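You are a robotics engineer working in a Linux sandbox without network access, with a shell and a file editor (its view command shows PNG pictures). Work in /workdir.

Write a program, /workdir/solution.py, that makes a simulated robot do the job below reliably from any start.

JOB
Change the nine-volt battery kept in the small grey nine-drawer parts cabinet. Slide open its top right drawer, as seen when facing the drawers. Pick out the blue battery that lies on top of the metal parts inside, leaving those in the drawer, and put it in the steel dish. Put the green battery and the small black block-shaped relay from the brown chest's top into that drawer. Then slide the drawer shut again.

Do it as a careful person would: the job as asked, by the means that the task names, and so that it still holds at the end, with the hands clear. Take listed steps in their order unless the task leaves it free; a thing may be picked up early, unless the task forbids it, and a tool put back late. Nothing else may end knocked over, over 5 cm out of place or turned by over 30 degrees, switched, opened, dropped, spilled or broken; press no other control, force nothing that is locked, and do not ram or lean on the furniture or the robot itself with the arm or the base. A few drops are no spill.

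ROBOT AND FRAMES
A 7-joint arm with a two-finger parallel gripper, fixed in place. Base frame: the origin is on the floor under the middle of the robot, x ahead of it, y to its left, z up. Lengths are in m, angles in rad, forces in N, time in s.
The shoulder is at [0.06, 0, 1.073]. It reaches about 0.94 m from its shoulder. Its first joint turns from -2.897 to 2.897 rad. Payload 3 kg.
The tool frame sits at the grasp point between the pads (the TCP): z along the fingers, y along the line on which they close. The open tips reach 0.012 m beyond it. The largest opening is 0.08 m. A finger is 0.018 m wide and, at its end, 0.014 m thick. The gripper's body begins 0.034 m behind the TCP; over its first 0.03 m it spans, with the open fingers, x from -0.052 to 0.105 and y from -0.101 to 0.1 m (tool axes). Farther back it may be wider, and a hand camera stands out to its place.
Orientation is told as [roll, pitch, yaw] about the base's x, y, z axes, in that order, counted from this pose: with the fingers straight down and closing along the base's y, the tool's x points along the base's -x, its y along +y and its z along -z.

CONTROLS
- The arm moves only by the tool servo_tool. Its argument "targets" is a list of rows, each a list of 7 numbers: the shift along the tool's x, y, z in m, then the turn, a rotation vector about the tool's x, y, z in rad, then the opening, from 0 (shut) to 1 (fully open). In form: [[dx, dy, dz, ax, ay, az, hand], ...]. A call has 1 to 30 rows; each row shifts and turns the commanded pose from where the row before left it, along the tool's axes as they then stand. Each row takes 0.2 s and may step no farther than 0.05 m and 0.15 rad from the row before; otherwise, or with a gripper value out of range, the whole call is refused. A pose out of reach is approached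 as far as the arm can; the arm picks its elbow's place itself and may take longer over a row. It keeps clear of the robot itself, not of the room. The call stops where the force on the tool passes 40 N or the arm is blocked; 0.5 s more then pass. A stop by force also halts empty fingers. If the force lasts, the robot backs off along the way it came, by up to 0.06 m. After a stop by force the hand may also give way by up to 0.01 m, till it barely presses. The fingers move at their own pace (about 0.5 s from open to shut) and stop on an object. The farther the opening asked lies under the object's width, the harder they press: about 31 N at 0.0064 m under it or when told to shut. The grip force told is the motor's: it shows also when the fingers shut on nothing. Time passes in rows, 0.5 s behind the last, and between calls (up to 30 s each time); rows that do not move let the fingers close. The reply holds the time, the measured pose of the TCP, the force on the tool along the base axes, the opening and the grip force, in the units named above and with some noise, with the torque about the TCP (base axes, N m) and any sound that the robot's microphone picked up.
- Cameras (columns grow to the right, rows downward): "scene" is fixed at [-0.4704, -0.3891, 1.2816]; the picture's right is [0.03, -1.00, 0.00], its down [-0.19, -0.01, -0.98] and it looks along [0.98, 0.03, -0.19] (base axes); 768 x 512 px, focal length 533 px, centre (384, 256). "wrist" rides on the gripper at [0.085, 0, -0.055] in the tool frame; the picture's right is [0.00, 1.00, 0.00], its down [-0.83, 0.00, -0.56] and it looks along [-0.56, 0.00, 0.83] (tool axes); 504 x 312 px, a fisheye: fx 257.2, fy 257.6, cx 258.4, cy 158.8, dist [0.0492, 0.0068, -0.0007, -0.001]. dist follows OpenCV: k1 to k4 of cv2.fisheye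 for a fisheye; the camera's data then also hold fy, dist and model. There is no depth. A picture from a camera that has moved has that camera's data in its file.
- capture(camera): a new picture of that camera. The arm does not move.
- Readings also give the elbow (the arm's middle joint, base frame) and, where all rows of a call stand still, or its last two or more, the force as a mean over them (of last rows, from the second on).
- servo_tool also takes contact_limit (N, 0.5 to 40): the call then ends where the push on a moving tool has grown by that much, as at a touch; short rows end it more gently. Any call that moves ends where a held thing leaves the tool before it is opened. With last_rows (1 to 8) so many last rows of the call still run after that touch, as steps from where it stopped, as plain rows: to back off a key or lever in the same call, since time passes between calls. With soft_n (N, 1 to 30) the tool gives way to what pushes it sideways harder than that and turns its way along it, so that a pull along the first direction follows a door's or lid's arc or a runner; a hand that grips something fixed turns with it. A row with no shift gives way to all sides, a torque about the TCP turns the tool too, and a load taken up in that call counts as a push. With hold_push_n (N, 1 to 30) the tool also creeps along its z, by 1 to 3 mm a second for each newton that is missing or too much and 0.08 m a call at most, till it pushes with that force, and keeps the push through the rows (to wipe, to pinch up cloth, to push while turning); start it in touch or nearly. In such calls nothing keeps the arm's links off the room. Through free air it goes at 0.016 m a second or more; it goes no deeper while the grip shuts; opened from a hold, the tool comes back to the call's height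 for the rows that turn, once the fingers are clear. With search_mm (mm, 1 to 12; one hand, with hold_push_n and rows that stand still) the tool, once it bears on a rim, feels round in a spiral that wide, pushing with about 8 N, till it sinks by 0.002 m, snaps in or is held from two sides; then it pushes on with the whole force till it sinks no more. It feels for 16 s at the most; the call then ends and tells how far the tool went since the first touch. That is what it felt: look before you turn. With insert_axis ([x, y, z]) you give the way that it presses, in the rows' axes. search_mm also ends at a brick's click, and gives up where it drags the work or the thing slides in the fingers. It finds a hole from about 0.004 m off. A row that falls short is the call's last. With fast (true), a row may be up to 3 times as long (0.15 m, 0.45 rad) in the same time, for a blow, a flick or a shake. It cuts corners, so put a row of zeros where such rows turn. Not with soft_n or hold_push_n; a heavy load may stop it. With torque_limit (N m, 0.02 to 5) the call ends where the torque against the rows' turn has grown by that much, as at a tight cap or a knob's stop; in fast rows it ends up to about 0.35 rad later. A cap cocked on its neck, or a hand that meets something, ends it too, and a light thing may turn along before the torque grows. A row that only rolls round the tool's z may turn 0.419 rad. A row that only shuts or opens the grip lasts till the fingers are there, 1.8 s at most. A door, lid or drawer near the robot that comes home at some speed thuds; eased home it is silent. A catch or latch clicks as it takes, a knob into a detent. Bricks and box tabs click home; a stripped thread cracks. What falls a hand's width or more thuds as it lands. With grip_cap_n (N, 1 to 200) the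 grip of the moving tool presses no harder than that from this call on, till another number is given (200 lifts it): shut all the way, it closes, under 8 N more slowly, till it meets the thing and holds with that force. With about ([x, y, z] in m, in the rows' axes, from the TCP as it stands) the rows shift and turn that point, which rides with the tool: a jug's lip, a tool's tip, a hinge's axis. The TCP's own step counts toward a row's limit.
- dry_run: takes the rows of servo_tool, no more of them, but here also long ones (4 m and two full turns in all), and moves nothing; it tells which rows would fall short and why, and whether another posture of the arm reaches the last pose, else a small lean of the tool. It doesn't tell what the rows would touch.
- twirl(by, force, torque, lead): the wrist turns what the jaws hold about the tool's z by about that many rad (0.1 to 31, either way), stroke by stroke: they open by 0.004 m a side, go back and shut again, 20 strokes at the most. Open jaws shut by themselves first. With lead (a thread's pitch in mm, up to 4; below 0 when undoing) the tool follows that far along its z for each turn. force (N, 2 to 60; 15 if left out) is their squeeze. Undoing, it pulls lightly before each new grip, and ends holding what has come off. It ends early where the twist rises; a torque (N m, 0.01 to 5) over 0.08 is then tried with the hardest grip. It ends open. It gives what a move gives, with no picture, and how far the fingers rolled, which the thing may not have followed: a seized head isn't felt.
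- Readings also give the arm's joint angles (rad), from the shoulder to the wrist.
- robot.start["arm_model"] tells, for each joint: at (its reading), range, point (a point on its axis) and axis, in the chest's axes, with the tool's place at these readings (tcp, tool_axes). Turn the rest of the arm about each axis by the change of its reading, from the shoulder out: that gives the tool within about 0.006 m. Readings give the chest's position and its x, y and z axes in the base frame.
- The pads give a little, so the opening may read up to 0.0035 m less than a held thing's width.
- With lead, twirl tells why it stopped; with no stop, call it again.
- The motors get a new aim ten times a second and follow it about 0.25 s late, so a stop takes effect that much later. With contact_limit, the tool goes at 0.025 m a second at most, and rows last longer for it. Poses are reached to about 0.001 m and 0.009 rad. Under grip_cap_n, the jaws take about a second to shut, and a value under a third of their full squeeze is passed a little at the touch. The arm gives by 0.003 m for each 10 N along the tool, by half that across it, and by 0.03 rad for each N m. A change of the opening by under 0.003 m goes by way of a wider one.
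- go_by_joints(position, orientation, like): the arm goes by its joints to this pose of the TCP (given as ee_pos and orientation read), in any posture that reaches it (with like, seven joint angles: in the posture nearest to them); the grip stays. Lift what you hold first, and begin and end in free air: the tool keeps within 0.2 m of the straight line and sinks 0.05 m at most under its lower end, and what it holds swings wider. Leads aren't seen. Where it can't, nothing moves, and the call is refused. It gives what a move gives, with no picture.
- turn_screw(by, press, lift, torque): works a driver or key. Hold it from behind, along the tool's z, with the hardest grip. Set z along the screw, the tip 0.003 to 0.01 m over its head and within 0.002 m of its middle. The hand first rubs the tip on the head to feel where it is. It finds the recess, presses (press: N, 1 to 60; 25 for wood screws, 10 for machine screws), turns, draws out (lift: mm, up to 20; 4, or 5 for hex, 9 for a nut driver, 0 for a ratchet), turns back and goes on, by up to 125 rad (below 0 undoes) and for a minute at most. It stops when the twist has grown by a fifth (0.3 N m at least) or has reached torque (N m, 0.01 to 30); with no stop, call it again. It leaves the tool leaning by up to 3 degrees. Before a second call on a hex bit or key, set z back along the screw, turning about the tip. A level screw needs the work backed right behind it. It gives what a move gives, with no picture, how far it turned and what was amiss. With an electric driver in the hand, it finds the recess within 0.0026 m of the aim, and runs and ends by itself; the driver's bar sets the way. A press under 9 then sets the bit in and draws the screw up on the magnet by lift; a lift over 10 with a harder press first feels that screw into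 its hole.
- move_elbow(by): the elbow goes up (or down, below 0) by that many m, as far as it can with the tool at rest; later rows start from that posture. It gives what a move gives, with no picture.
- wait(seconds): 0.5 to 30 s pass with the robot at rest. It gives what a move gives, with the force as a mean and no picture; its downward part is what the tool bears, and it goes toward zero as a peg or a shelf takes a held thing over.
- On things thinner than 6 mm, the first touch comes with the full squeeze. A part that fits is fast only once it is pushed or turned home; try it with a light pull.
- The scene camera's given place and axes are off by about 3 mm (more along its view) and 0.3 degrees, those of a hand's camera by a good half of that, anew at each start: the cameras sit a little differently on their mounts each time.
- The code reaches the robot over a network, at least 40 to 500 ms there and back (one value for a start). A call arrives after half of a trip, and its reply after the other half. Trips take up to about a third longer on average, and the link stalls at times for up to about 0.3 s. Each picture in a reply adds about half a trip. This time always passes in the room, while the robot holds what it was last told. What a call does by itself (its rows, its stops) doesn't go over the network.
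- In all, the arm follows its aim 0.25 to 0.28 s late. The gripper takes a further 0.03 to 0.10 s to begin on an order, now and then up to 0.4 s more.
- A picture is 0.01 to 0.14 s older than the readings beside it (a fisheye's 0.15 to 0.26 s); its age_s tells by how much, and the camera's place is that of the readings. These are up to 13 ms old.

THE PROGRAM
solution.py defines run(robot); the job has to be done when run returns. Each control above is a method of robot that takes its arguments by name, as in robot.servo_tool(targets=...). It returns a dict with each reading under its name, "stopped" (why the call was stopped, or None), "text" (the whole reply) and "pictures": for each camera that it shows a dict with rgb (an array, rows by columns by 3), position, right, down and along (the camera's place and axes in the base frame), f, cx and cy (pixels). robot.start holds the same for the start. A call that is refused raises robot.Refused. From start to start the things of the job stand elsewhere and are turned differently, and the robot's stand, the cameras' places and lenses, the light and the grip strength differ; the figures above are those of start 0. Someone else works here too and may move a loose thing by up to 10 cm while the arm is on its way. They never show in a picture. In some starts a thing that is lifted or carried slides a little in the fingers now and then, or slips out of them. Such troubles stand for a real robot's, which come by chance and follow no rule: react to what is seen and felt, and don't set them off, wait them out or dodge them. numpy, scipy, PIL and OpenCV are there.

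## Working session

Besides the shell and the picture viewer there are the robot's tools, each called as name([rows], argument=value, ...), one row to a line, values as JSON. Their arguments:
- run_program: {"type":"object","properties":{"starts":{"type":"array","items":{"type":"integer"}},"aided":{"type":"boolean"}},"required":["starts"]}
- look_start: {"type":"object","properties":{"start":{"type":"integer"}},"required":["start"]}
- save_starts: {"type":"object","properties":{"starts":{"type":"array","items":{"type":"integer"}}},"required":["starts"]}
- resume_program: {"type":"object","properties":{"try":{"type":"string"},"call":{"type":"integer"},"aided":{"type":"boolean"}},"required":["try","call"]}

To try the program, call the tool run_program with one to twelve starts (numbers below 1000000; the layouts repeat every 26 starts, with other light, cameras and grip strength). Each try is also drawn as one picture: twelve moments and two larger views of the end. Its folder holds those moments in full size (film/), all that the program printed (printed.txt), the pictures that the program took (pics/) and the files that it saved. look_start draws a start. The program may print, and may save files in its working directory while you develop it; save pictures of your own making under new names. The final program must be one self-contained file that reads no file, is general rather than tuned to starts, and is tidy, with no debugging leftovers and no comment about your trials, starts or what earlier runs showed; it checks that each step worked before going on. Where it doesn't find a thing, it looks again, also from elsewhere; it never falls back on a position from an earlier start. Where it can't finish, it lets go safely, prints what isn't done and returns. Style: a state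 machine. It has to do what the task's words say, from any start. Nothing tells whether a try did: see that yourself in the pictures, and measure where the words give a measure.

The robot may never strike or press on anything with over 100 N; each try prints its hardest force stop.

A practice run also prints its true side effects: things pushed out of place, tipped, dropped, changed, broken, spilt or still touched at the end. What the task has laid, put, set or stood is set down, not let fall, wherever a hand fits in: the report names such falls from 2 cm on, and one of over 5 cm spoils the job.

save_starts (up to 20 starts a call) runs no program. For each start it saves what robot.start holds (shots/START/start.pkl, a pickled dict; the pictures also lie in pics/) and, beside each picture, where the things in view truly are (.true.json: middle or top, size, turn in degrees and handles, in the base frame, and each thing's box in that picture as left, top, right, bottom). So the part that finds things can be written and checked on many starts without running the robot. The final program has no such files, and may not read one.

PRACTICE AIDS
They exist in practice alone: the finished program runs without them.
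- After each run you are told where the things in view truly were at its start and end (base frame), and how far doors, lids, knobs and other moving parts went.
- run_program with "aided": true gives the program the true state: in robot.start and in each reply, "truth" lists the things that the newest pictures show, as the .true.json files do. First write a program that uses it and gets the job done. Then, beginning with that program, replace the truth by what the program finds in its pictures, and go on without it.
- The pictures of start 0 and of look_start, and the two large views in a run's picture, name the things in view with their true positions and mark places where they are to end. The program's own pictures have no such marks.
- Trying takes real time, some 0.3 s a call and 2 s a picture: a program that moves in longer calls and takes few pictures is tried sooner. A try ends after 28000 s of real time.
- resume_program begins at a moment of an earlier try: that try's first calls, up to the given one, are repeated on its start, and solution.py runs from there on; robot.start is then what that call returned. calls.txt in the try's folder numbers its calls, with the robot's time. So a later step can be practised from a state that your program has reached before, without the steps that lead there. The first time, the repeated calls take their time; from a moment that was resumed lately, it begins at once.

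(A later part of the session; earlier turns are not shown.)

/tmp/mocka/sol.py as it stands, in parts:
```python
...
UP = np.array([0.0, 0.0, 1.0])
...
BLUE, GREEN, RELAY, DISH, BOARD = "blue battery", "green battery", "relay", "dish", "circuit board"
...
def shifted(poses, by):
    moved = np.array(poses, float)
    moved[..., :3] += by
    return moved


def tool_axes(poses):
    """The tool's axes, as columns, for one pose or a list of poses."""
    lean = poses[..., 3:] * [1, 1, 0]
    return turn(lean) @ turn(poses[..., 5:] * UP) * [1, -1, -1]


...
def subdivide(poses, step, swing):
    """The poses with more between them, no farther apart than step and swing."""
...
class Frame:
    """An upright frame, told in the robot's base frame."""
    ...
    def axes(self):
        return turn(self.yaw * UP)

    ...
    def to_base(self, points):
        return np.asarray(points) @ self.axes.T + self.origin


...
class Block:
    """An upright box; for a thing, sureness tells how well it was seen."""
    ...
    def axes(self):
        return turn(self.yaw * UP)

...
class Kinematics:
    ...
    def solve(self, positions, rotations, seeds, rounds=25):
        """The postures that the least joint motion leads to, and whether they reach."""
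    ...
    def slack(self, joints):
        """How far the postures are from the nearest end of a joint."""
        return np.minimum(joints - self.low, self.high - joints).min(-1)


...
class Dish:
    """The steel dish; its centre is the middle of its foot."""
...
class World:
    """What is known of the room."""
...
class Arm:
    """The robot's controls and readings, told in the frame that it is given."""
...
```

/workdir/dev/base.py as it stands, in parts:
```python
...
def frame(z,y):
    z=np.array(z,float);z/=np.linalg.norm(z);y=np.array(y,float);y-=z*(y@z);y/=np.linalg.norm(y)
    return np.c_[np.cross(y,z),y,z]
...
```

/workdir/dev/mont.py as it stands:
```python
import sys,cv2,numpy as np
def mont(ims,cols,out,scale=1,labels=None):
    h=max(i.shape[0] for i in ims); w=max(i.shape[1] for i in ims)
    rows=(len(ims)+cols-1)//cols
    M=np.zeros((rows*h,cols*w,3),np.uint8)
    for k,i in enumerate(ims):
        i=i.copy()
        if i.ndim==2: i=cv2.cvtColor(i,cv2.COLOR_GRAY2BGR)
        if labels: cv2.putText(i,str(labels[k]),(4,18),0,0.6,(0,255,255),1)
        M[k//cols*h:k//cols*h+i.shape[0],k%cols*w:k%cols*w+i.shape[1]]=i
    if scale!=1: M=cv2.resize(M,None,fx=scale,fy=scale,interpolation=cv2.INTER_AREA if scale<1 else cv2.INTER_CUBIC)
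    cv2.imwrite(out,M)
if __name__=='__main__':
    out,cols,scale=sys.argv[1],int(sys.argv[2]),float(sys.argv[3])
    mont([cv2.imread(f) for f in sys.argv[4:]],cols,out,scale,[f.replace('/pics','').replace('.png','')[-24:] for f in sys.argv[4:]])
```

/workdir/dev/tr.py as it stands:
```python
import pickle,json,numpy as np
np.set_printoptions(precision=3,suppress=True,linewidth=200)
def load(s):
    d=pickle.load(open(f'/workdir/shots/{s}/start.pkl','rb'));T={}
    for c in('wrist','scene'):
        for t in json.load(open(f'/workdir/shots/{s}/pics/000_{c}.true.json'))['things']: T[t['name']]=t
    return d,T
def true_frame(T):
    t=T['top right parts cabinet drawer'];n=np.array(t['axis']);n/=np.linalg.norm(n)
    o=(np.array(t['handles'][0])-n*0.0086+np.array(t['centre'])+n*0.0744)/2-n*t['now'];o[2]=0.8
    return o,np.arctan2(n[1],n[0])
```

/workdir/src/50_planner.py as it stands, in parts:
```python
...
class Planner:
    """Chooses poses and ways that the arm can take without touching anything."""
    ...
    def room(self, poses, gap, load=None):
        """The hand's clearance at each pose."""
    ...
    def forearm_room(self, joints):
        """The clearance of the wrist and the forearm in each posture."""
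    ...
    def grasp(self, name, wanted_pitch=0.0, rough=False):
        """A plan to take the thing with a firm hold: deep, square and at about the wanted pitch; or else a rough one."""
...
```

```bash
cd /workdir && sed -n 89p runs/011_start47/log.txt | cut -c140-900; python3 - <<'E'
import pickle
r=pickle.load(open('runs/011_start47/rec.pkl','rb'))
print(type(r), len(r))
E
ls runs/011_start47 runs/011_start47/film | head -40; cat dev/logger.py
```

```text
 so far: 1, the hardest at 40 N | stopped in row 8: the force on the tool passed its limit at 40 N (the r
<class 'list'> 24
runs/011_start47:
calls.txt
film
film.png
log.txt
pics
printed.txt
rec.pkl
solution.py

runs/011_start47/film:
00_0s.png
01_21s.png
02_34s.png
03_54s.png
04_66s.png
05_89s.png
06_102s.png
07_127s.png
08_149s.png
09_180s.png
10_200s.png
11_229s.png


import pickle as _pk, time as _tm, traceback as _tb
np.set_printoptions(precision=4,suppress=True,linewidth=200)
_LOG=open('log.txt','w');_REC=[]
def _log(*a): print(*a,file=_LOG,flush=True)
class _Spy:
    def __init__(s,r): s.r=r;s.start=r.start;s.Refused=r.Refused;s.n=0;s.job=None
    def __getattr__(s,k):
        def f(**kw):
            o=getattr(s.r,k)(**kw);s.n+=1;a=s.job.arm
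            if k=='capture':
                import copy
                w=s.job.world
                _REC.append(dict(n=s.n,cam=kw['camera'],pic=o['pictures'][kw['camera']],truth=o.get('truth'),reading={x:y for x,y in a.reading.items() if x not in('pictures','truth')},
                    load=a.load and vars(a.load).copy(),drawer=w.drawer,tumbled=set(w.tumbled),lost=copy.deepcopy(w.lost_at),frame=vars(a.frame).copy(),things={n:copy.deepcopy(vars(t)) for n,t in w.things.items()},dish=w.dish and w.dish.centre.copy(),clutter=[vars(t).copy() for t in w.clutter]))
                _log(f'  {s.n} capture {kw["camera"]} #{len(_REC)-1}')
            elif 'ee_pos' in o:
                old=a.reading;a.reading=o;p=a.pose;a.reading=old
                ex=[l for l in o['text'].split('\n') if l.split(':')[0] not in('clock','ee_pos','orientation','wrist_force','torque','finger_gap','gripper_force','joint angles','elbow','chest position','chest axes') and not l.startswith('joints allow')]
                _log(f'  {s.n} t{o["clock"]} {len(kw.get("targets",[]))}r',*[f'{x[:7]}={y}' for x,y in kw.items() if x!='targets'],p[:3],p[3:].round(2),'F',o['wrist_force'],'gap',o['finger_gap'],'q',np.round(o['joint angles'],1),' | '.join(ex)[:110])
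            return o
        return f
def _wrap(cls,name,after=None):
    f=getattr(cls,name)
    def g(self,*a,**k):
        if not after: _log('==',name,getattr(self,'name',''),'aside' if getattr(self,'moving_aside',0) else '','drawer %.4f'%self.world.drawer,*([self.arm.frame] if name in('measure','survey','shut_drawer') else []))
        r=f(self,*a,**k)
        if after: after(self,r)
        return r
    g.__name__=name;setattr(cls,name,g)
for _n in('find_cabinet','measure','drag','find_slipped','survey','open_drawer','pick','place','make_room','check','recover','shut_drawer','finish','give_up'):
    if hasattr(Job,_n): _wrap(Job,_n)
def _seen(e,r):
    w=e.world;_log('     seen',*[f'{n[:5].upper() if n in e.seen else n[:5]}{t.centre.round(3)}{np.degrees(t.yaw):.0f}/h{t.size[2]*1e3:.0f}' for n,t in w.things.items()],'DISH' if DISH in e.seen else 'dish',w.dish and w.dish.centre[:2].round(3),'clutter',[c.centre[:2].round(2).tolist() for c in w.clutter],'dr %.4f'%w.drawer)
_wrap(Eyes,'look',_seen)
def run(robot):
    spy=_Spy(robot);job=Job(spy);spy.job=job;t=_tm.process_time()
    try: job.run()
    except Exception: _log(_tb.format_exc());raise
    finally:
        _log('cpu %.1f'%(_tm.process_time()-t),'undone',job.world.undone(),job.world.drawer);_pk.dump(_REC,open('rec.pkl','wb'))
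    return job
```

```bash
cd /workdir && cat src/30_view.py src/32_cabinet.py src/34_sheet.py src/36_eyes.py
```

```text
class View:
    """A picture, with its camera told in a frame (in the base frame if none is given)."""

    def __init__(self, picture, frame=None):
        frame = frame or Frame(np.zeros(3), 0.0)
        self.rgb = np.asarray(picture["rgb"], np.float32)
        self.eye = frame.from_base(picture["position"])
        self.axes = frame.axes.T @ np.array([picture["right"], picture["down"], picture["along"]]).T
        self.focal = np.array([picture["f"], picture.get("fy", picture["f"])])
        self.dist = picture["dist"] if picture.get("model") == "fisheye" else None
        self.middle = np.array([picture["cx"], picture["cy"]]) - 0.5
        self.extent = np.array(self.rgb.shape[1::-1])

    def _bend(self, angle):
        return np.polyval([*self.dist[::-1], 1], angle * angle)

    def project(self, points):
        """The column and row at which each point shows."""
        local = (points - self.eye) @ self.axes
        if self.dist is None:
            scale = 1 / np.maximum(local[..., 2], 1e-3)
        else:
            radius = np.hypot(local[..., 0], local[..., 1]) + 1e-12
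            angle = np.minimum(np.arctan2(radius, local[..., 2]), 1.5)
            scale = angle * self._bend(angle) / radius
        return self.middle + self.focal * local[..., :2] * scale[..., None]

    def rays(self):
        """The direction in which each pixel looks."""
        flat = (np.moveaxis(np.indices(self.rgb.shape[:2])[::-1], 0, -1) - self.middle) / self.focal
        ahead = np.ones(flat.shape[:2])
        if self.dist is not None:
            angle = radius = np.linalg.norm(flat, axis=-1) + 1e-9
            for _ in range(5):
                angle = radius / self._bend(angle)
            ahead = radius / np.tan(angle)
        rays = np.dstack([flat, ahead]) @ self.axes.T
        return rays / np.linalg.norm(rays, axis=-1, keepdims=True)

    def shows(self, points, border=1):
        pixels = self.project(points)
        return ((pixels >= border) & (pixels < self.extent - border)).all(-1)

    def sample(self, image, points, outside=0.0):
        """The values of a one-channel image where the points show."""
        return ndimage.map_coordinates(image, np.moveaxis(self.project(points), -1, 0)[::-1], order=1, cval=outside)

    def colours(self, points):
        return np.stack([self.sample(self.rgb[..., channel], points) for channel in range(3)], -1)


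def mounting_error(picture, tcp, axes, gap):
    """How far the hand's camera sits from its given place, in the tool's axes, judged by the black pads' borders."""
    view, spread = View(picture), np.linspace(-0.002, 0.007, 9)
    border, outward = [], []
    for side in (-1, 1):
        y = [side * (gap / 2 + 0.010)]
        border += [grid([0.0083], y, spread), grid(spread, y, [-0.004])]
        outward += [[(0, side * 0.0005, 0)], [-0.0007 * UP]]
    shade = cv2.GaussianBlur(np.sqrt(view.rgb.mean(2)), (0, 0), 1.0)

    def contrast(errors):
        light, dark = (view.sample(shade, tcp + (border + way * np.array(outward) - errors[:, None, None]) @ axes.T)
                       for way in (1, -1))
        return (light - dark).mean((1, 2))

    starts = grid(*[np.arange(-0.006, 0.0061, 0.001)] * 3)
    return climb(contrast, starts[contrast(starts).argmax()], [0.0005] * 3, 4)[0]


def front_lines(ys, zs):
    """Pieces of upright and level lines on the cabinet's front: points along each, and its outward cross direction."""
    spread = np.linspace(-0.33, 0.33, 15)
    pieces = []
    for cell in range(3):
        pieces += [(grid([0], [y], 0.0527 + ROW_PITCH * (cell + spread)), (0, np.sign(y + COLUMN_PITCH), 0)) for y in ys]
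        pieces += [(grid([0], COLUMN_PITCH * (spread - cell), [z]), np.sign(z - 0.15) * UP) for z in zs]
    return [np.array(part) for part in zip(*pieces)]


BARS = front_lines((-0.3215, -0.1945, -0.065, 0.062), (0.007, 0.103, 0.2005, 0.293))
OUTLINE = front_lines(CABINET[1], [-0.0035])


def cabinet_guesses(picture, count=8):
    """Frames within the arm's reach in which the cabinet's grid would lie on the picture's edges."""
    view = View(picture)
    shade = cv2.GaussianBlur(np.log(view.rgb.mean(2) + 10), (0, 0), 1.0)
    by_column, by_row = (cv2.GaussianBlur(np.minimum(np.abs(slope), 0.035), (0, 0), 2.5) for slope in np.gradient(shade)[::-1])
    middle = np.array([0, -COLUMN_PITCH, 0])
    bars, upright = BARS[0], BARS[1][:, 2] == 0
    panes = grid([0], COLUMN_PITCH * np.add.outer(np.arange(-2, 1), (-0.22, 0.22)).ravel(), 0.075 + ROW_PITCH * np.arange(3))
    parts = [(bars[upright, 2::10], by_column - 0.5 * by_row, 0), (bars[~upright, 2::10], by_row - 0.3 * by_column, 0),
             (panes, -1.2 * (by_column + by_row), -0.03)]
    places = grid(np.arange(-0.5, 1.15, 0.015), np.arange(-1.1, 1.1, 0.015), [CHEST_HEIGHT])
    reach = np.hypot(places[:, 0], places[:, 1])
    places = places[(reach > 0.4) & (reach < 1.15) & view.shows(places + 0.15 * UP)]
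    scored = []
    for yaw in np.radians(np.arange(0, 360, 5)):
        axes = turn(yaw * UP)
        facing = places[((view.eye - places) @ axes[:, 0] > 0.15) & (places @ axes[:, 0] < -0.3)]
        scores = sum(view.sample(image, facing[:, None] + (points.reshape(-1, 3) - middle) @ axes.T, outside).mean(1)
                     for points, image, outside in parts)
        scored += [(scores[i], Frame(facing[i] - axes @ middle, yaw)) for i in np.argsort(-scores)[:30]]
    guesses = []
    for _, frame in sorted(scored, key=lambda pair: -pair[0]):
        if len(guesses) < count and all(np.linalg.norm(frame.origin - other.origin) > 0.04 for other in guesses):
            guesses.append(frame)
    return guesses


def frames_round(frame):
    return [Frame(frame.to_base(offset), frame.yaw) for offset in grid((-0.05, 0, 0.05), np.linspace(-0.13, 0.13, 7), [0])]


def dark_line(profiles):
    """How plainly colour profiles, in steps of half a millimetre, show a gap beside a drawer."""
    shade = np.log(profiles.mean(2) + 10)
    return ndimage.gaussian_filter1d(ndimage.black_tophat(shade, (1, 25)), 5) / 0.05


def cabinet_edge(profiles):
    """How plainly colour profiles that lead out of the cabinet leave its hue."""
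    grey = profiles[:, :10].mean(1, keepdims=True) + 1
    foreign = np.linalg.norm(np.cross(profiles, grey), axis=2) / (grey ** 2).sum(2)
    return ndimage.gaussian_filter1d(foreign, 3, order=1) / 0.002


def fit_front(views, frame, lines, evidence, reaches):
    """Moves the frame onto the lines that the views show; also gives the share of them that then agree."""
    points, across = lines
    centres = points.mean(1)
    for reach in reaches:
        offsets = np.arange(-reach - 0.008, reach + 0.008, 0.0005)
        seen, weights = [], []
        for view in views:
            strips = frame.to_base(points[:, None] + offsets[:, None, None] * across[:, None, None])
            plainness = evidence(view.colours(strips).mean(2)) * (np.abs(offsets) <= reach)
            seen.append(frame.to_base(centres + offsets[plainness.argmax(1), None] * across))
            weights.append(plainness.max(1).clip(0, 1) * view.shows(strips).all((1, 2)))
        weights = np.concatenate(weights)

        def moved(change):
            return Frame(frame.origin + [change[0], change[1], 0], frame.yaw + change[2])

        def misses(change):
            trial, rows = moved(change), []
            for view, marks in zip(views, seen):
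                eye, marks = trial.from_base(view.eye), trial.from_base(marks)
                on_front = eye + (marks - eye) * eye[0] / (eye[0] - marks[:, :1])
                rows.append(((on_front - centres) * across).sum(1))
            return np.concatenate(rows)

        change = least_squares(lambda change: np.r_[weights * misses(change), change * (0.02, 0.02, 0.004)],
                               np.zeros(3), loss="soft_l1", f_scale=0.001).x
        agreement = np.mean(weights * np.exp(-(misses(change) / 0.007) ** 2))
        frame = moved(change)
    return frame, agreement


def recognise_cabinet(picture, guesses):
    """The frame, near one of the guesses, in which the picture shows the nine drawers; or None."""
    fits = [fit_front([View(picture)], guess, BARS, dark_line, (0.03, 0.018, 0.01)) for guess in guesses]
    frame, agreement = max(fits, key=lambda fit: fit[1], default=(None, 0))
    return frame if agreement > 0.5 else None


def measure_cabinet(pictures, frame):
    """The frame fitted to the cabinet's outline in near pictures; or None."""
    frame, agreement = fit_front([View(picture) for picture in pictures], frame, OUTLINE, cabinet_edge, (0.02, 0.008, 0.005))
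    return frame if agreement > 0.5 else None


def ramp(values, zero, one):
    return ((values - zero) / (one - zero)).clip(0, 1)


def disc(radius):
    return cv2.getStructuringElement(cv2.MORPH_ELLIPSE, (2 * radius + 1,) * 2)


class Sheet:
    """A picture redrawn on a level plane, one millimetre to the cell, with rows along x."""

    CELL = 0.001
    CORNERS = grid((-0.5, 0.5), (-0.5, 0.5), (0, 1))
    EDGES = np.array([(corner, corner | bit) for corner in range(8) for bit in (1, 2, 4) if not corner & bit]).T

    def __init__(self, view, area, height, screens):
        """Screens are the blocks, each with a margin, that may hide the plane."""
        xs, ys = (np.arange(*span, self.CELL) for span in area)
        self.eye, self.corner, self.height = view.eye, np.array([xs[0], ys[0]]), height
        points = grid(xs[1::3], ys[1::3], [height]).reshape(len(xs[1::3]), -1, 3)

        def spread(coarse):
            return cv2.warpAffine(np.float32(coarse), np.float32([[3, 0, 1], [0, 3, 1]]), (len(ys), len(xs)),
                                  borderMode=cv2.BORDER_REPLICATE)

        distance = np.linalg.norm(points - view.eye, axis=2)
        clear = view.shows(points, 2) & (distance < min(0.55, 5 * (view.eye[2] - height)))
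        for screen, margin in screens:
            clear[clear] = ~screen.hides(view.eye, points[clear], margin)
        self.clear = spread(clear) > 0.9
        rgb = cv2.remap(cv2.GaussianBlur(view.rgb, (0, 0), 0.8), spread(view.project(points)), None, cv2.INTER_LINEAR)
        red, self.light, blue = np.moveaxis(np.log(rgb + 4), 2, 0)
        self.red, self.blue = red - self.light, blue - self.light

    def cells(self, points):
        """The row and column at which each point shows."""
        stretch = (self.eye[2] - self.height) / np.maximum(self.eye[2] - points[..., 2:], 0.004)
        return (self.eye[:2] + (points - self.eye)[..., :2] * stretch - self.corner) / self.CELL

    def place(self, cell, rise=0.0):
        """The point, this far above the plane, that shows at the cell."""
        point = np.r_[self.corner + np.array(cell) * self.CELL, self.height]
        return point + (self.eye - point) * rise / (self.eye[2] - self.height)

    def outline(self, points, grow=0):
        """The cells that a convex body with these points covers."""
        mask = np.zeros(self.clear.shape, np.uint8)
        cv2.fillConvexPoly(mask, cv2.convexHull(self.cells(points.reshape(-1, 3))[:, ::-1].round().astype(np.int32)), 1)
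        return (cv2.dilate if grow > 0 else cv2.erode)(mask, disc(abs(grow))) > 0

    def running_sums(self, values):
        values = cv2.GaussianBlur(np.where(self.clear, values, -0.05), (0, 0), 1.2)
        return np.pad(values.cumsum(1) - values / 2, ((1, 1), (0, 0)))

    def cover(self, sums, places, size, foot):
        """For boxes at the places (x, y, yaw), the total of a map over the cells that each covers."""
        corners = (self.CORNERS * size) @ turn(places[:, 2:] * UP).transpose(0, 2, 1)
        cells = self.cells(corners + (places * [1, 1, 0] + foot * UP)[:, None])
        low, high = cells[..., 0].min(1), cells[..., 0].max(1)
        rows = np.linspace(low, high, 65, axis=1)[:, 1::2]
        a, b = (cells[:, None, ends] for ends in self.EDGES)
        share = (rows[..., None] - a[..., 0]) / (b[..., 0] - a[..., 0] + 1e-9)
        cuts = np.where((share >= 0) & (share <= 1), a[..., 1] + share * (b - a)[..., 1], np.nan)
        left, right = (ndimage.map_coordinates(sums, [rows + 1, end.reduce(cuts, 2)], order=1, mode="nearest")
                       for end in (np.fmin, np.fmax))
        return (right - left).mean(1) * (high - low)


def peaks(values, least, count, apart):
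    """The cells of the highest peaks of a map."""
    values, found = values.copy(), []
    while len(found) < count and values.max() > least:
        row, column = map(int, np.unravel_index(values.argmax(), values.shape))
        found.append((row, column))
        cv2.circle(values, (column, row), apart, 0, -1)
    return found


class Surface(Sheet):
    """A sheet on something that bears things, with maps of how surely each cell shows each of them."""

    WOOD_HUE = (0.24, -0.13)
    OVERHANG = 0.03

    def __init__(self, view, area, height, screens):
        """The sheet reaches a little beyond the area, but there only a battery's colour is telling."""
        super().__init__(view, np.add(area, (-self.OVERHANG, self.OVERHANG)), height, screens)
        self.bearing = self.outline(grid(*area, [height])) & self.clear
        self.in_view = self.bearing.sum() > (4000 if height else 12000)
        red, blue, light = (values - (np.median(values[self.bearing]) if self.in_view else 0)
                            for values in (self.red, self.blue, self.light))
        if height:
            self.foreign = ramp(np.hypot(red, blue), 0.06, 0.16) * ramp(red, 0.2, 0.14)
            black = ramp(light, -0.5, -0.9)
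        else:
            self.foreign = np.maximum(ramp(0.5 * blue.clip(0) - red, 0.09, 0.2), ramp(light, -0.75, -1.05))
            black = self.foreign * ramp(light, 0.45, 0.15)
            red, blue = red + self.WOOD_HUE[0], blue + self.WOOD_HUE[1]
        self.own = {GREEN: ramp(np.minimum(-red, -2 * blue), 0.1, 0.3), BLUE: ramp(np.minimum(blue, -2 * red), 0.1, 0.3)}
        self.own[BOARD] = self.own[GREEN]
        self.own[RELAY] = black * (1 - self.own[GREEN]) * (1 - self.own[BLUE])
        for values in (self.foreign, self.own[RELAY]):
            values[~self.bearing] *= 0.58
        self.foot = np.full(self.clear.shape, height, float)
        self.hidden = ~self.clear & ~self.outline(grid(*CABINET[:2], [height]), 12)

    def add_dish(self, dish):
        """The dish's outside hides the wood, and its inside is steel."""
        inside = self.outline(dish.points()[:, 1], -3) & self.clear
        self.clear &= inside | ~self.outline(dish.points(), 5)
        if inside.any():
            self.own[RELAY][inside] = ramp(self.light[inside] - np.median(self.light[inside]), -0.7, -1.1)
            self.foreign[inside] = 0.65
            self.foot[inside] = DISH_WALL
            self.bearing |= inside

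    def bears(self, block):
        return abs(block.foot - self.height) < 0.02

    def likeness(self, name):
        """How surely each cell belongs to the thing, counting a battery's pale print."""
        own = np.float32(self.own[name] * self.clear)
        if name == RELAY:
            return own
        return self.clear * np.maximum(cv2.morphologyEx(own, cv2.MORPH_CLOSE, disc(5)),
                                       0.9 * self.foreign * cv2.dilate(own, np.ones((27, 27))))

    def match(self, block, likeness):
        """The share of the block that is in view, and how like the thing that part is."""
        within = likeness[self.outline(block.points()) & self.clear]
        whole = cv2.contourArea(cv2.convexHull(np.float32(self.cells(block.points()))))
        return within.size / whole, within.sum() / (within.size + 1)

    def is_part(self, block):
        """Whether the block lies on something larger."""
        inside = self.outline(block.points())
        bulk = cv2.morphologyEx(np.uint8((self.foreign > 0.7) & self.clear), cv2.MORPH_OPEN, disc(8))
        _, labels = cv2.connectedComponents(bulk)
        touched = labels[inside & (bulk > 0)]
        return touched.size > 0.3 * inside.sum() and (labels == np.bincount(touched).argmax()).sum() > 1.7 * inside.sum()

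    def shows_whole(self, block):
        """Whether the block and a margin round it are seen, steeply enough to tell what it is."""
        steep = np.linalg.norm(self.eye - block.centre) < 2.4 * (self.eye[2] - self.height)
        return steep and self.hidden[self.outline(block.points(), 9)].mean() < 0.08

    def fit(self, sums, near):
        """The block, near a given one, that covers the most of a map; and how much that is."""
        def score(places):
            strayed = np.linalg.norm(places[:, :2] - near.centre[:2], axis=1) > 0.02
            return self.cover(sums, places, near.size, near.foot) - 1e6 * strayed

        starts = grid((-0.008, 0, 0.008), (-0.008, 0, 0.008), np.arange(0, np.pi, 0.26)) + near.centre * [1, 1, 0]
        (x, y, yaw), total = climb(score, starts[score(starts).argmax()], (0.003, 0.003, 0.12), 4)
        return Block(np.array([x, y, near.centre[2]]), near.size, yaw), total

    def best_rest(self, name, sums, block):
        """The block, or one on another of the thing's faces that fits plainly better."""
        (length, width, height), fits = SIZE[name], []
        for size, trust in (((length, width, height), 1), ((length, height, width), 0.93), ((width, height, length), 0.87)):
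            other, total = self.fit(sums, Block.standing([*block.centre[:2], block.foot], size))
            fits.append((trust * total, other))
        return max(fits[::2] if name == RELAY else fits, key=lambda fit: fit[0])[1]

    def find(self, name, old, plausible, tumbled):
        """The thing's block, if it shows; and whether it is plainly gone from its old place."""
        likeness = self.likeness(name)
        sums = self.running_sums(2 * likeness - 1)
        old_share, old_match = self.match(old, likeness) if old and self.bears(old) else (0, 0)
        gone = old_share > 0.5 and old_match < 0.4
        guesses = [old] if old_share > 0.25 and old_match > 0.4 else []
        for cell in peaks(cv2.GaussianBlur(likeness * self.bearing, (0, 0), 6), 0.4, 10, 30):
            guesses.append(Block.standing([*self.place(cell, 0.008)[:2], self.foot[cell]], SIZE[name]))
        for guess in filter(plausible, guesses):
            block, _ = self.fit(sums, guess)
            share, match = self.match(block, likeness)
            on_wood = block.foot < DISH_WALL / 2
            least_share, least_match = (0.9, 0.75) if name == BOARD else (0.4 if on_wood else 0.25, 0.55)
            if share < least_share or match < least_match or on_wood and not (guess is old or self.shows_whole(block)):
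                continue
            if on_wood and self.is_part(block):
                gone = gone or guess is old
                continue
            sureness = min(share, 1) ** 2 * min(0.2 / np.linalg.norm(block.centre - self.eye), 1)
            if old and old_match > match - 0.12 and sureness < min(old.sureness, 0.7):
                return old, False
            if tumbled and sureness > 0.6:
                block = self.best_rest(name, sums, block)
            return replace(block, sureness=sureness), False
        return None, gone


def find_rim(sheet):
    """For each cell of a sheet at the rim's height: how surely the dish's rim runs round it, and the share of that in view."""
    slope = np.gradient(cv2.GaussianBlur(sheet.light, (0, 0), 0.8))
    slope = slope[0] + 1j * slope[1]
    grain = slope ** 2 / (np.abs(slope) ** 2 + 0.03 ** 2) * sheet.clear
    rows, columns = np.mgrid[-50:51, -50:51] * sheet.CELL
    ring = np.exp(-((np.hypot(rows, columns) - DISH_RADIUS) / 0.0016) ** 2)
    ring, angle = ring / ring.sum(), 2 * np.arctan2(columns, rows)
    across, along, share = (cv2.filter2D(np.float32(values), -1, kernel, borderType=cv2.BORDER_CONSTANT) for values, kernel in
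                            ((grain.real, ring * np.cos(angle)), (grain.imag, ring * np.sin(angle)), (sheet.clear, ring)))
    return (across + along) / np.maximum(share, 0.6), share


class HandScreen:
    """The parts of the hand, and what it holds, that stand in its camera's view."""

    def __init__(self, arm):
        self.origin, self.axes = arm.pose[:3], tool_axes(arm.pose)
        self.blocks = [Block.spanning((-0.03, 0.024), (-0.11, 0.11), (-0.1, -0.034))]
        for side, (ys, zs) in itertools.product((-1, 1), (((0, 0.015), (-0.01, TIP)), ((0.009, 0.027), (-0.04, -0.01)))):
            self.blocks.append(Block.spanning((-0.01, 0.01), sorted(side * np.add(ys, arm.gap / 2)), zs))
        if arm.load:
            points = np.r_[arm.load.points(), arm.load.points() - SLIDE * self.axes[2]]
            self.blocks.append(Block.spanning(*zip(points.min(0), points.max(0))))

    def hides(self, eye, points, margin):
        eye, points = ((each - self.origin) @ self.axes for each in (eye, points))
        return np.any([block.hides(eye, points, margin) for block in self.blocks], 0)


class Eyes:
    """Keeps the world up to date from the hand's camera."""

    def __init__(self, arm, world):
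        self.arm, self.world = arm, world
        self.mounting = np.zeros(3)
        self.occupied = False
        self.seen = set()

    def picture(self):
        """A picture from the hand, with the camera's place put right."""
        arm = self.arm
        picture, axes = arm.picture("wrist"), arm.frame.axes @ tool_axes(arm.pose)
        if arm.gap > FULL_GAP - 0.005:
            self.mounting = mounting_error(picture, arm.frame.to_base(arm.pose[:3]), axes, arm.gap)
        return {**picture, "position": picture["position"] + axes @ self.mounting}

    def look(self):
        world, view, self.seen = self.world, View(self.picture(), self.arm.frame), set()
        front, side = world.drawer, DRAWER_HALF_WIDTH
        hand = (HandScreen(self.arm), 0.003)
        if front > 0.06 and view.eye[2] > DRAWER_RIM:
            screens = [hand, (Block.spanning(*CABINET[:2], (DRAWER_RIM, CABINET[2][1])), 0.003),
                       (Block.spanning((front - DRAWER_WALL, front), (-side, side), (DRAWER_BOTTOM, DRAWER_RIM)), 0.001)]
            self.find_things(Surface(view, ((0.003, front - 0.012), (-0.052, 0.052)), METAL_TOP, screens),
                             (BLUE, GREEN, RELAY))
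        screens = [hand, (Block.spanning(*CABINET), 0.003), (world.drawer_block(), 0.006), (world.tab(), 0.003)]
        chest = Surface(view, np.add(CHEST_TOP, (0.006, -0.006)), 0.0, screens)
        self.find_dish(Sheet(view, CHEST_TOP, DISH_HEIGHT, screens), chest)
        if chest.in_view:
            if world.dish:
                chest.add_dish(world.dish)
            self.find_things(chest, [name for name in SIZE if not world.in_drawer(name)])
            self.find_clutter(chest)

    def plausible(self, name, block):
        """A thing is sought near where it lay; a lost blue one, among other blue things, round where it was lost."""
        reach = 0.15 if self.world.knows(name) else 0.32 if name == BLUE else np.inf
        return (np.linalg.norm((block.centre - self.world.last_place(name, block.centre))[:2]) < reach
                and Block.spanning(*CABINET).distance(block.centre) > 0.012)

    def find_things(self, surface, names):
        """Each thing that is known is blanked out before the next is sought."""
        world, load = self.world, self.arm.load
        for name in names:
            if not surface.in_view or load and load.name == name:
                continue
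            old = world.knows(name)
            block, gone = surface.find(name, old, partial(self.plausible, name), name in world.tumbled)
            if block:
                if name == BOARD and not old:
                    self.forget_near(block.centre, 0.06)
                world.things[name] = block
                self.seen.add(name)
            elif gone:
                world.lose(name, old.centre)
            if world.knows(name) and surface.bears(world.things[name]):
                surface.clear &= ~surface.outline(world.things[name].points(), 3 if name == BOARD else 1)

    def forget_near(self, point, radius):
        """What seemed to lie where a large thing is found was a part of it."""
        for name, thing in list(self.world.things.items()):
            if np.linalg.norm(thing.centre - point) < radius:
                self.world.lose(name, thing.centre)

    def find_dish(self, sheet, chest):
        """The dish is a round rim; it counts the more where it was before, or where it rings no wood."""
        world = self.world
        roundness, shares = find_rim(sheet)
        best, least = None, 0.65
        for cell in peaks(roundness, 0.4, 4, 25):
            dish = Dish(sheet.place(cell) * [1, 1, 0])
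            inside = chest.outline(dish.points()[:, 1]) & chest.bearing
            steel = inside.sum() > 2000 and (chest.foreign - chest.own[GREEN])[inside].mean() > 0.65
            known = world.dish is not None and np.linalg.norm(world.dish.centre - dish.centre) < 0.01
            if roundness[cell] + 0.2 * (steel or known) > least:
                best, least = dish, roundness[cell] + 0.2 * (steel or known)
        if best:
            if not world.dish:
                self.forget_near(best.centre, DISH_RADIUS + 0.01)
            world.dish = best
            self.seen.add(DISH)
        elif world.dish:
            cell = tuple(sheet.cells(world.dish.centre + DISH_HEIGHT * UP).astype(int))
            if shares[cell] > 0.45 and cv2.dilate(roundness, disc(8))[cell] < 0.3:
                world.lost_at[DISH], world.dish = world.dish.centre, None

    def find_clutter(self, chest):
        """All else that stands on the chest becomes an obstacle."""
        world = self.world
        points = chest.corner + np.moveaxis(np.indices(chest.clear.shape), 0, -1) * chest.CELL
        steep = np.linalg.norm(points - chest.eye[:2], axis=2) < 1.8 * chest.eye[2]
        foreign = chest.foreign > 0.9
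        occupied = np.where(chest.clear & (steep | ~foreign), foreign, self.occupied)
        for known in [*world.things.values(), world.dish]:
            if known and known.centre[2] < DISH_HEIGHT:
                occupied &= ~chest.outline(np.stack([known.points(), known.points() * [1, 1, 0]]), 8)
        self.occupied = occupied
        blobs, _ = cv2.findContours(cv2.morphologyEx(np.uint8(occupied), cv2.MORPH_OPEN, disc(4)),
                                    cv2.RETR_EXTERNAL, cv2.CHAIN_APPROX_SIMPLE)
        world.clutter = [Block(chest.place(centre) + 0.01 * UP, np.r_[np.multiply(size, chest.CELL), 0.02], np.radians(angle))
                         for centre, size, angle in (cv2.minAreaRect(blob[..., ::-1]) for blob in blobs)]
```

```bash
cd /workdir && sed -n 62,67p runs/011_start47/calls.txt | cut -c1-300; grep -l "passed its limit" runs/*/log.txt; for f in runs/01[01]_*/log.txt; do grep -E "8r contact=3|7r contact=3" $f | awk -v f=$f '{print substr(f,6,11), $0}' | cut -c1-75,150-230; done | head -70
```

```text
62 131.6 s servo_tool
63 136.3 s servo_tool
64 138.9 s servo_tool
65 140.7 s servo_tool
66 142.8 s servo_tool
67 148.7 s servo_tool
runs/008_start1/log.txt
runs/008_start9/log.txt
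runs/011_start47/log.txt
010_start36   15 t28.6 27r contact=3 [ 0.0138 -0.0172  0.251 ] [1.01 1.21 0 stopped in row 10: the force on the tool changed by as much as was asked; the co
010_start36   38 t72.0 8r contact=3 [0.0491 0.0038 0.2717] [ 0.02  0.17 -0.
010_start36   64 t125.9 8r contact=3 [ 0.1811 -0.1125  0.0124] [-0.    0.  6] 
010_start36   72 t139.3 7r contact=3 [ 0.1787 -0.1112  0.0126] [-0.    0.  6] 
010_start36   90 t178.0 8r contact=3 [0.2097 0.0769 0.0126] [-0.   -0.    0 
010_start36   99 t193.2 7r contact=3 [0.2108 0.0219 0.0131] [-0.    0.    0
010_start38   165 t320.8 28r contact=3 [0.0147 0.0215 0.2502] [-1.21  1.01 8] stopped in row 9: the force on the tool changed by as much as was asked; the c
010_start38   194 t398.1 8r contact=3 [ 0.1598 -0.1513  0.0141] [0.   0.17 6] 
010_start40   15 t31.9 28r contact=3 [0.0149 0.0225 0.2511] [-1.29  0.9  -0] stopped in row 8: the force on the tool changed by as much as was asked; the co
010_start40   28 t61.9 8r contact=3 [ 0.0621 -0.0002  0.2706] [-0.01  0.   ] 
010_start40   43 t99.0 8r contact=3 [ 0.2525 -0.0076  0.0128] [ 0.   -0.   5] 
010_start40   60 t139.0 7r contact=3 [ 0.1925 -0.0441  0.0127] [ 0.    0.  .7] 
010_start41   15 t29.0 27r contact=3 [0.0148 0.0213 0.2512] [-1.2   1.01 -0topped in row 8: the force on the tool changed by as much as was asked; the comma
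010_start41   28 t57.0 8r contact=3 [ 0.0807 -0.0003  0.2717] [ 0.    0.17  
010_start41   45 t96.7 7r contact=3 [ 0.1498 -0.3569  0.0141] [-0.  -0.   1
010_start44   15 t36.5 28r contact=3 [0.0148 0.017  0.2516] [-1.01  1.2  -0 stopped in row 8: the force on the tool changed by as much as was asked; the com
010_start44   28 t69.4 7r contact=3 [0.0652 0.0011 0.2714] [0.   0.01 0.  ]
010_start44   43 t110.9 7r contact=3 [ 0.1718 -0.1486  0.0128] [ 0.   -0.01.1] 
010_start6/   15 t30.5 8r contact=3 [0.1045 0.0701 0.0125] [ 0.   0.  -0.3]
010_start6/   32 t61.9 8r contact=3 [ 0.0904 -0.0415  0.0124] [ 0.   -0.01 2] 
010_start6/   47 t93.9 27r contact=3 [0.0133 0.0206 0.2506] [-1.2   1.02 -0stopped in row 10: the force on the tool changed by as much as was asked; the com
010_start6/   93 t195.1 7r contact=3 [ 0.1432 -0.2403  0.013 ] [ 0.   -0.  ] 
010_start8/   15 t28.5 7r contact=3 [ 0.0935 -0.0902  0.0151] [-0.23  0.27 ] 
010_start8/   32 t62.4 8r contact=3 [ 0.0679 -0.155   0.0143] [ 0.06  0.17  
010_start8/   60 t126.0 7r contact=3 [0.052  0.0042 0.2704] [ 0. -0.  0.] F
010_start8/   76 t166.4 8r contact=3 [ 0.1613 -0.2012  0.0128] [-0.    0.  5] 
010_start8/   93 t205.5 8r contact=3 [ 0.2212 -0.1237  0.0144] [ 0.18 -0.025] 
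011_start33   15 t27.8 27r contact=3 [0.0135 0.0095 0.2514] [-0.67  1.42 -1 stopped in row 9: the force on the tool changed by as much as was asked; the com
011_start33   28 t55.4 7r contact=3 [0.0709 0.007  0.273 ] [ 0.01  0.35 -0. 
011_start33   43 t90.3 7r contact=3 [ 0.1357 -0.261   0.0131] [-0.   0.  -1
011_start38   15 t32.1 7r contact=3 [ 0.0427 -0.0906  0.0162] [-0.04  0.35  ] 
011_start38   36 t75.6 27r contact=3 [0.0154 0.022  0.2512] [-1.21  1.01 -0 stopped in row 8: the force on the tool changed by as much as was asked; the com
011_start41   15 t28.9 27r contact=3 [0.0144 0.0213 0.2506] [-1.2   1.01 -0stopped in row 7: the force on the tool changed by as much as was asked; the comm
011_start41   28 t56.6 8r contact=3 [ 0.0811 -0.0006  0.2719] [ 0.    0.17  
011_start41   43 t92.4 7r contact=3 [ 0.1465 -0.2592  0.0132] [ 0. -0.  1.]
011_start42   30 t57.0 27r contact=3 [0.0137 0.0168 0.2504] [-1.01  1.2  -0 stopped in row 9: the force on the tool changed by as much as was asked; the com
011_start42   43 t83.3 7r contact=3 [ 0.0662 -0.0005  0.2705] [ 0. -0. -0.]ed in row 7: the force on the tool changed by as much as was asked; the commanded
011_start42   58 t116.6 8r contact=3 [0.1884 0.0715 0.0125] [-0.    0.   -0
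011_start42   75 t150.4 7r contact=3 [ 0.2012 -0.0384  0.0149] [-0.09  0.15.6] 
011_start45   34 t59.5 27r contact=3 [ 0.0146 -0.0166  0.2519] [1.01 1.2  0 stopped in row 8: the force on the tool changed by as much as was asked; the com
011_start45   47 t86.6 8r contact=3 [0.0659 0.0046 0.2715] [-0.   -0.01  0.
011_start45   62 t121.5 7r contact=3 [ 0.2181 -0.1155  0.0135] [-0.    0.  2] 
011_start45   95 t204.9 8r contact=3 [0.2271 0.0703 0.0125] [-0.01  0.01  1 
011_start46   15 t27.4 28r contact=3 [0.0146 0.0173 0.2506] [-1.11  1.11 -0] stopped in row 8: the force on the tool changed by as much as was asked; the co
011_start47   15 t30.1 8r contact=3 [ 0.063  -0.0892  0.0137] [-0.01  0.17  
011_start47   36 t70.7 28r contact=3 [0.0167 0.0198 0.25  ] [-1.1   1.12 -0stopped in row 6: the force on the tool changed by as much as was asked; the comm
011_start47   49 t101.6 7r contact=3 [0.0694 0.     0.2728] [ 0.01  0.35 -0] 
011_start47   64 t138.9 8r contact=3 [ 0.1995 -0.1602  0.0121] [ 0. -0.  0.ps so far: 1, the hardest at 40 N | stopped in row 8: the force on the tool passe
011_start49   15 t28.9 28r contact=3 [0.0151 0.0191 0.2518] [-1.11  1.11 -0stopped in row 7: the force on the tool changed by as much as was asked; the comm
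011_start49   28 t58.5 7r contact=3 [0.0637 0.0007 0.2714] [-0.01  0.   -0.
011_start49   52 t119.1 7r contact=3 [ 0.1531 -0.2187  0.0128] [ 0.    0.  .5] 
011_start49   72 t163.9 7r contact=3 [ 0.1357 -0.1289  0.0127] [ 0.   -0.  7] 
011_start50   32 t62.2 28r contact=3 [0.0161 0.0148 0.2499] [-0.91  1.28 -0stopped in row 7: the force on the tool changed by as much as was asked; the comm
011_start50   45 t90.0 8r contact=3 [ 0.0638 -0.0079  0.2705] [0. 0. 0.] F 
011_start51   38 t74.8 8r contact=3 [ 0.0696 -0.004   0.2739] [ 0.02  0.36  
011_start51   55 t113.3 7r contact=3 [ 0.2481 -0.2418  0.0134] [-0.    0.  3] 
011_start51   72 t149.9 7r contact=3 [ 0.0708 -0.1788  0.0145] [ 0.05  0.178] 
```

```bash
cd /workdir && grep -n "recover" runs/011_start45/log.txt | head; n=$(grep -n "== recover" runs/011_start45/log.txt | head -1 | cut -d: -f1); sed -n $((n-24)),$((n+12))p runs/011_start45/log.txt | cut -c1-230
```

```text
124:== recover relay  drawer 0.1242
     seen relay[0.228 0.069 0.008]93/h16 circu[ 0.153 -0.357  0.002]75/h5 blue [ 0.09  -0.225  0.012]181/h17 GREEN[ 0.039 -0.008  0.266]0/h17 dish [ 0.088 -0.225] clutter [[0.08, -0.7]] dr 0.1242
  73 t144.5 3r [ 0.0851 -0.0001  0.3343] [-0.    0.01 -0.  ] F [-0.5, 0.3, -1.2] gap 0.0801 q [-1.3  0.4 -0.2  1.4  0.1  1.4  0.1] 
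  74 capture wrist #17
     seen relay[0.228 0.069 0.008]93/h16 circu[ 0.153 -0.357  0.002]75/h5 BLUE [ 0.09  -0.225  0.012]181/h17 GREEN[ 0.038 -0.008  0.266]0/h17 DISH [ 0.086 -0.228] clutter [[0.08, -0.7]] dr 0.1242
== pick relay  drawer 0.1242
  75 t150.7 25r [0.229  0.0689 0.0748] [ 0.   -0.01  1.62] F [0.9, 0.5, -0.4] gap 0.034 q [-1.3  0.3 -0.2  2.3  0.1  0.6 -1.7] 
  76 capture wrist #18
     seen RELAY[0.226 0.069 0.008]85/h16 circu[ 0.153 -0.357  0.002]75/h5 blue [ 0.09  -0.225  0.012]181/h17 green[ 0.038 -0.008  0.266]0/h17 dish [ 0.086 -0.228] clutter [[0.08, -0.7]] dr 0.1242
  77 t157.7 30r [0.2253 0.0687 0.0719] [ 0.    0.01 -1.66] F [0.6, -0.2, 0.5] gap 0.034 q [-0.7  0.4 -0.8  2.3  0.5  0.6  1.4] 
  78 t158.5 1r [0.2254 0.0688 0.072 ] [ 0.    0.01 -1.66] F [0.2, 0.2, 0.2] gap 0.034 q [-0.7  0.4 -0.8  2.3  0.5  0.6  1.4] mean force: [-0.05, -0.03, 0.14]
  79 capture wrist #19
     seen RELAY[0.227 0.068 0.008]85/h16 circu[ 0.153 -0.357  0.002]75/h5 blue [ 0.09  -0.225  0.012]181/h17 green[ 0.038 -0.008  0.266]0/h17 dish [ 0.086 -0.228] clutter [[0.08, -0.7]] dr 0.1242
  80 t165.5 30r [0.2272 0.0682 0.0723] [ 0.   -0.    1.48] F [0.2, 0.1, 0.0] gap 0.034 q [-1.2  0.3 -0.3  2.3  0.1  0.6 -1.5] 
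  81 capture wrist #20
     seen RELAY[0.226 0.069 0.008]85/h16 circu[ 0.153 -0.357  0.002]75/h5 blue [ 0.09  -0.225  0.012]181/h17 green[ 0.038 -0.008  0.266]0/h17 dish [ 0.086 -0.228] clutter [[0.08, -0.7]] dr 0.1242
  82 t172.6 30r [0.2262 0.069  0.0727] [-0.    0.01 -1.65] F [-0.3, 0.1, 0.7] gap 0.034 q [-0.7  0.4 -0.8  2.3  0.5  0.6  1.4] 
  83 capture wrist #21
     seen RELAY[0.227 0.068 0.008]87/h16 circu[ 0.153 -0.357  0.002]75/h5 blue [ 0.09  -0.225  0.012]181/h17 green[ 0.038 -0.008  0.266]0/h17 dish [ 0.086 -0.228] clutter [[0.08, -0.7]] dr 0.1242
  84 t179.6 30r [0.2276 0.0677 0.0727] [-0.   -0.    1.51] F [0.2, 0.6, 0.3] gap 0.034 q [-1.2  0.3 -0.3  2.3  0.1  0.6 -1.6] 
  85 capture wrist #22
     seen RELAY[0.226 0.069 0.008]85/h16 circu[ 0.153 -0.357  0.002]75/h5 blue [ 0.09  -0.225  0.012]181/h17 green[ 0.038 -0.008  0.266]0/h17 dish [ 0.086 -0.228] clutter [[0.08, -0.7]] dr 0.1242
  86 t186.7 30r [0.2264 0.0701 0.0731] [-0.   -0.   -1.65] F [0.3, 0.0, -0.4] gap 0.034 q [-0.8  0.4 -0.8  2.3  0.4  0.6  1.4] 
  87 capture wrist #23
     seen RELAY[0.227 0.068 0.008]86/h16 circu[ 0.153 -0.357  0.002]75/h5 blue [ 0.09  -0.225  0.012]181/h17 green[ 0.038 -0.008  0.266]0/h17 dish [ 0.086 -0.228] clutter [[0.08, -0.7]] dr 0.1242
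== recover relay  drawer 0.1242
  88 t192.1 22r [0.2154 0.0793 0.1389] [ 0.    0.13 -0.01] F [-0.6, -0.6, 0.8] gap 0.08 q [-0.8  0.2 -0.8  2.3  0.2  0.6 -0.1] 
  89 capture wrist #24
     seen RELAY[0.228 0.069 0.008]86/h16 circu[ 0.153 -0.357  0.002]75/h5 blue [ 0.09  -0.225  0.012]181/h17 green[ 0.038 -0.008  0.266]0/h17 dish [ 0.086 -0.228] clutter [[0.08, -0.7]] dr 0.1242
  90 t193.4 0r by=0.3 [0.2155 0.0798 0.1399] [ 0.    0.13 -0.  ] F [0.2, 1.2, 0.3] gap 0.08 q [-0.8  0.2 -0.8  2.3  0.2  0.6 -0.1] out of reach, approached as far as the arm can: row 1
== pick relay  drawer 0.1242
  91 t196.9 14r [0.2285 0.069  0.0723] [ 0.  -0.   1.5] F [-0.3, 0.3, 0.2] gap 0.0345 q [-1.1  0.3 -0.5  2.3  0.2  0.6 -1.6] 
  92 capture wrist #25
     seen RELAY[0.227 0.07  0.008]86/h16 circu[ 0.153 -0.357  0.002]75/h5 blue [ 0.09  -0.225  0.012]181/h17 green[ 0.038 -0.008  0.266]0/h17 dish [ 0.086 -0.228] clutter [[0.08, -0.7]] dr 0.1242
  93 t198.3 2r [0.2273 0.0702 0.0722] [ 0.  -0.   1.5] F [-0.5, -0.5, 0.2] gap 0.0345 q [-1.1  0.3 -0.5  2.3  0.2  0.6 -1.6] 
  94 t202.7 19r contact=3 [0.2264 0.0695 0.0187] [ 0.  -0.   1.5] F [-1.2, -0.7, 0.0] gap 0.0345 q [-1.1  0.4 -0.4  2.3  0.3  0.5 -1.7] 
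  95 t204.9 8r contact=3 [0.2271 0.0703 0.0125] [-0.01  0.01  1.5 ] F [0.4, -0.2, -0.6] gap 0.0345 q [-1.1  0.4 -0.4  2.3  0.4  0.5 -1.7] 
  96 t205.9 1r [0.2268 0.0702 0.0128] [-0.01  0.    1.5 ] F [-0.2, 0.9, 1.2] gap 0.0135 q [-1.1  0.5 -0.4  2.3  0.4  0.5 -1.7] mean force: [0.01, 0.4, 1.07]
```

```bash
cd /workdir && sed -n 1,40p dev/replay.py | cut -c1-220; ls shots/19 | head
```

```text
from lib import *
import time
t0=time.time();C=[];E={};N=0
for n,F,R in crecs(sys.argv[1]):
    w=World();e=Eyes(None,w);T={};n=n[1:3]+'_'+n[9:]
    for k,r in enumerate(R):
        T.update(truths(r,F));e.arm=FakeArm(r,F);e.picture=lambda:r['pic'];w.slide_drawer(r['drawer'])
        if k<2 or k>6 and n in('10_41','10_42') or k>9 and n=='10_38': continue
        w.tumbled=r.get('tumbled',set())
        if r['load']: w.lose(r['load']['name'],e.arm.pose[:3])
        had=set(w.things)|({DISH} if w.dish else set());e.look();N+=1;v=View(r['pic'],F)
        def geo(m): d=T[m].centre-v.eye;return np.linalg.norm(d),np.degrees(np.arcsin(-d[2]/np.linalg.norm(d)))
        for m in e.seen:
            if m not in T: print('FALSE',n,k,m);continue
            b=w.dish if m==DISH else w.things[m];d=(b.centre-T[m].centre)@T[m].axes*1e3
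            y=0 if m==DISH else (np.degrees(b.yaw-T[m].yaw)+90)%180-90;h=0 if m in(DISH,BOARD) else 1e3*(b.size[2]-T[m].size[2])
            if m==BLUE and abs(T[m].foot-.004)<.002 and w.in_dish(m): E.setdefault('indish',[]).append(np.abs([d[0],d[1],y]));continue
            E.setdefault(m+' near'*int(geo(m)[0]<.17)+' metal'*int(T[m].foot>.2),[]).append(np.abs([d[0],d[1],y]))
            if np.hypot(*d[:2])>7 or abs(y)>20 or abs(h)>3: print('OFF',n,k,m[:5],d[:2].round(),'y%d h%d'%(y,h),'d%.2f e%d'%geo(m),'z%.3f'%T[m].foot)
        for m in had-set(w.things)-({DISH} if w.dish else set()): print('GONE',n,k,m)
        if k==4 and n>'08' and (ms:=[m for m in(DISH,BOARD,GREEN,RELAY) if not w.knows(m)]): print('MISS',n,ms)
        cl=[c for c in w.clutter if c.centre[1]>-.6]
        if cl: print('CLUT',n,k,*[f'{c.centre[:2].round(2)}{(c.size[:2]*1e3).round()}' for c in cl[:3]])
print(N,'looks',(time.time()-t0)/N)
for m in E: print(m,len(E[m]),np.median(E[m],0).round(1),np.percentile(E[m],90,0).round(1))
pics
start.pkl
```

```bash
cd /workdir && cat dev/lib.py | cut -c1-220 | head -50
```

```text
import os,glob,sys
os.environ['OMP_NUM_THREADS']=os.environ['OPENBLAS_NUM_THREADS']='1'
from tr import *
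from mont import mont
for _f in sorted(glob.glob('/workdir/src/*.py')): exec(compile(open(_f).read(),_f,'exec'))
def recs(pat):
    for d in sorted(glob.glob('/workdir/runs/'+pat)):
        if not os.path.exists(d+'/rec.pkl'): continue
        s=int(d.split('start')[1].split('_')[0]);F=Frame(*true_frame(load(s%26)[1]))
        yield d.split('/')[-1],F,pickle.load(open(d+'/rec.pkl','rb'))
def rgbat(v,P): return np.dstack([v.sample(v.rgb[...,k],P) for k in range(3)])
def u8(a,g=None): return np.clip(a[...,::-1]*(g or 240/np.percentile(a,99.5)),0,255).astype(np.uint8).copy()
NAMES={'blue nine-volt battery':BLUE,'green nine-volt battery':GREEN,'black relay':RELAY,'steel dish':DISH,'small green circuit board':BOARD}
def truths(r,F):
    return {NAMES[t['name']]:Block(F.from_base(t['centre']),np.array(t['size']),np.radians(t['yaw'])-F.yaw) for t in r['truth'] or [] if t['name'] in NAMES}
class FakeArm(Arm):
    def __init__(s,r,F):
        s.reading=r['reading'];s.frame=F;s.load=r['load'] and Load(**r['load']);s.r=r
    def picture(s,c): return s.r['pic']
def axes_of(rd): return Rotation.from_euler("xyz",rd["orientation"]).as_matrix()*[-1,1,-1]
def merr(p,rd): return mounting_error(p,np.array(rd['ee_pos']),axes_of(rd),rd['finger_gap'])
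def crecs(pat):
    for n,F,R in recs(pat):
        R=[r for r in R if r['cam']=='wrist'];e=merr(R[0]['pic'],R[0]['reading'])
        for r in R: r['pic']['position']=r['pic']['position']+axes_of(r['reading'])@e
        yield n,F,R
```

```bash
cd /workdir/dev && cat > flip.py <<'E'
from lib import *
R=pickle.load(open('/workdir/runs/011_start45/rec.pkl','rb'))
st=pickle.load(open('/workdir/shots/19/start.pkl','rb'))
class Rb: start=st
for k in (19,20):
    r=R[k];a=Arm(Rb);a.reading=r['reading'];a.frame=Frame(**r['frame'])
    w=World(drawer=r['drawer'],dish=Dish(r['dish']),things={n:Block(**t) for n,t in r['things'].items()})
    P=Planner(a,w,RELAY)
    p=a.pose;path=subdivide([p,shifted(p,-0.06*UP)],0.02,.15)
    j=a.joints
    for q in path:
        j,ok=a.kinematics.solve(a.frame.to_base(q[None,:3]),a.frame.axes@tool_axes(q[None]),j)
        print(k,q.round(3),ok,P.forearm_room(j).round(4),a.kinematics.slack(j).round(2),P.room(q[None],0.034).round(4))
    pl=P.grasp(RELAY);print('->',pl.stations[0].round(3))
E
python3 flip.py | head -30
```

```text
19 [ 0.225  0.069  0.072  0.003  0.007 -1.656] [ True] [0.098] [0.69] [0.01]
19 [ 0.225  0.069  0.052  0.003  0.007 -1.656] [ True] [0.092] [0.72] [0.026]
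19 [ 0.225  0.069  0.032  0.003  0.007 -1.656] [ True] [0.089] [0.76] [0.045]
19 [ 0.225  0.069  0.012  0.003  0.007 -1.656] [ True] [0.089] [0.79] [0.046]
-> [ 0.226  0.069  0.073  0.    -0.    -1.657]
20 [ 0.227  0.068  0.072  0.001 -0.002  1.482] [ True] [0.118] [0.76] [0.011]
20 [ 0.227  0.068  0.052  0.001 -0.002  1.482] [ True] [0.115] [0.76] [0.018]
20 [ 0.227  0.068  0.032  0.001 -0.002  1.482] [ True] [0.113] [0.77] [0.031]
20 [ 0.227  0.068  0.012  0.001 -0.002  1.482] [ True] [0.114] [0.77] [0.046]
-> [0.227 0.068 0.073 0.    0.    1.485]
```

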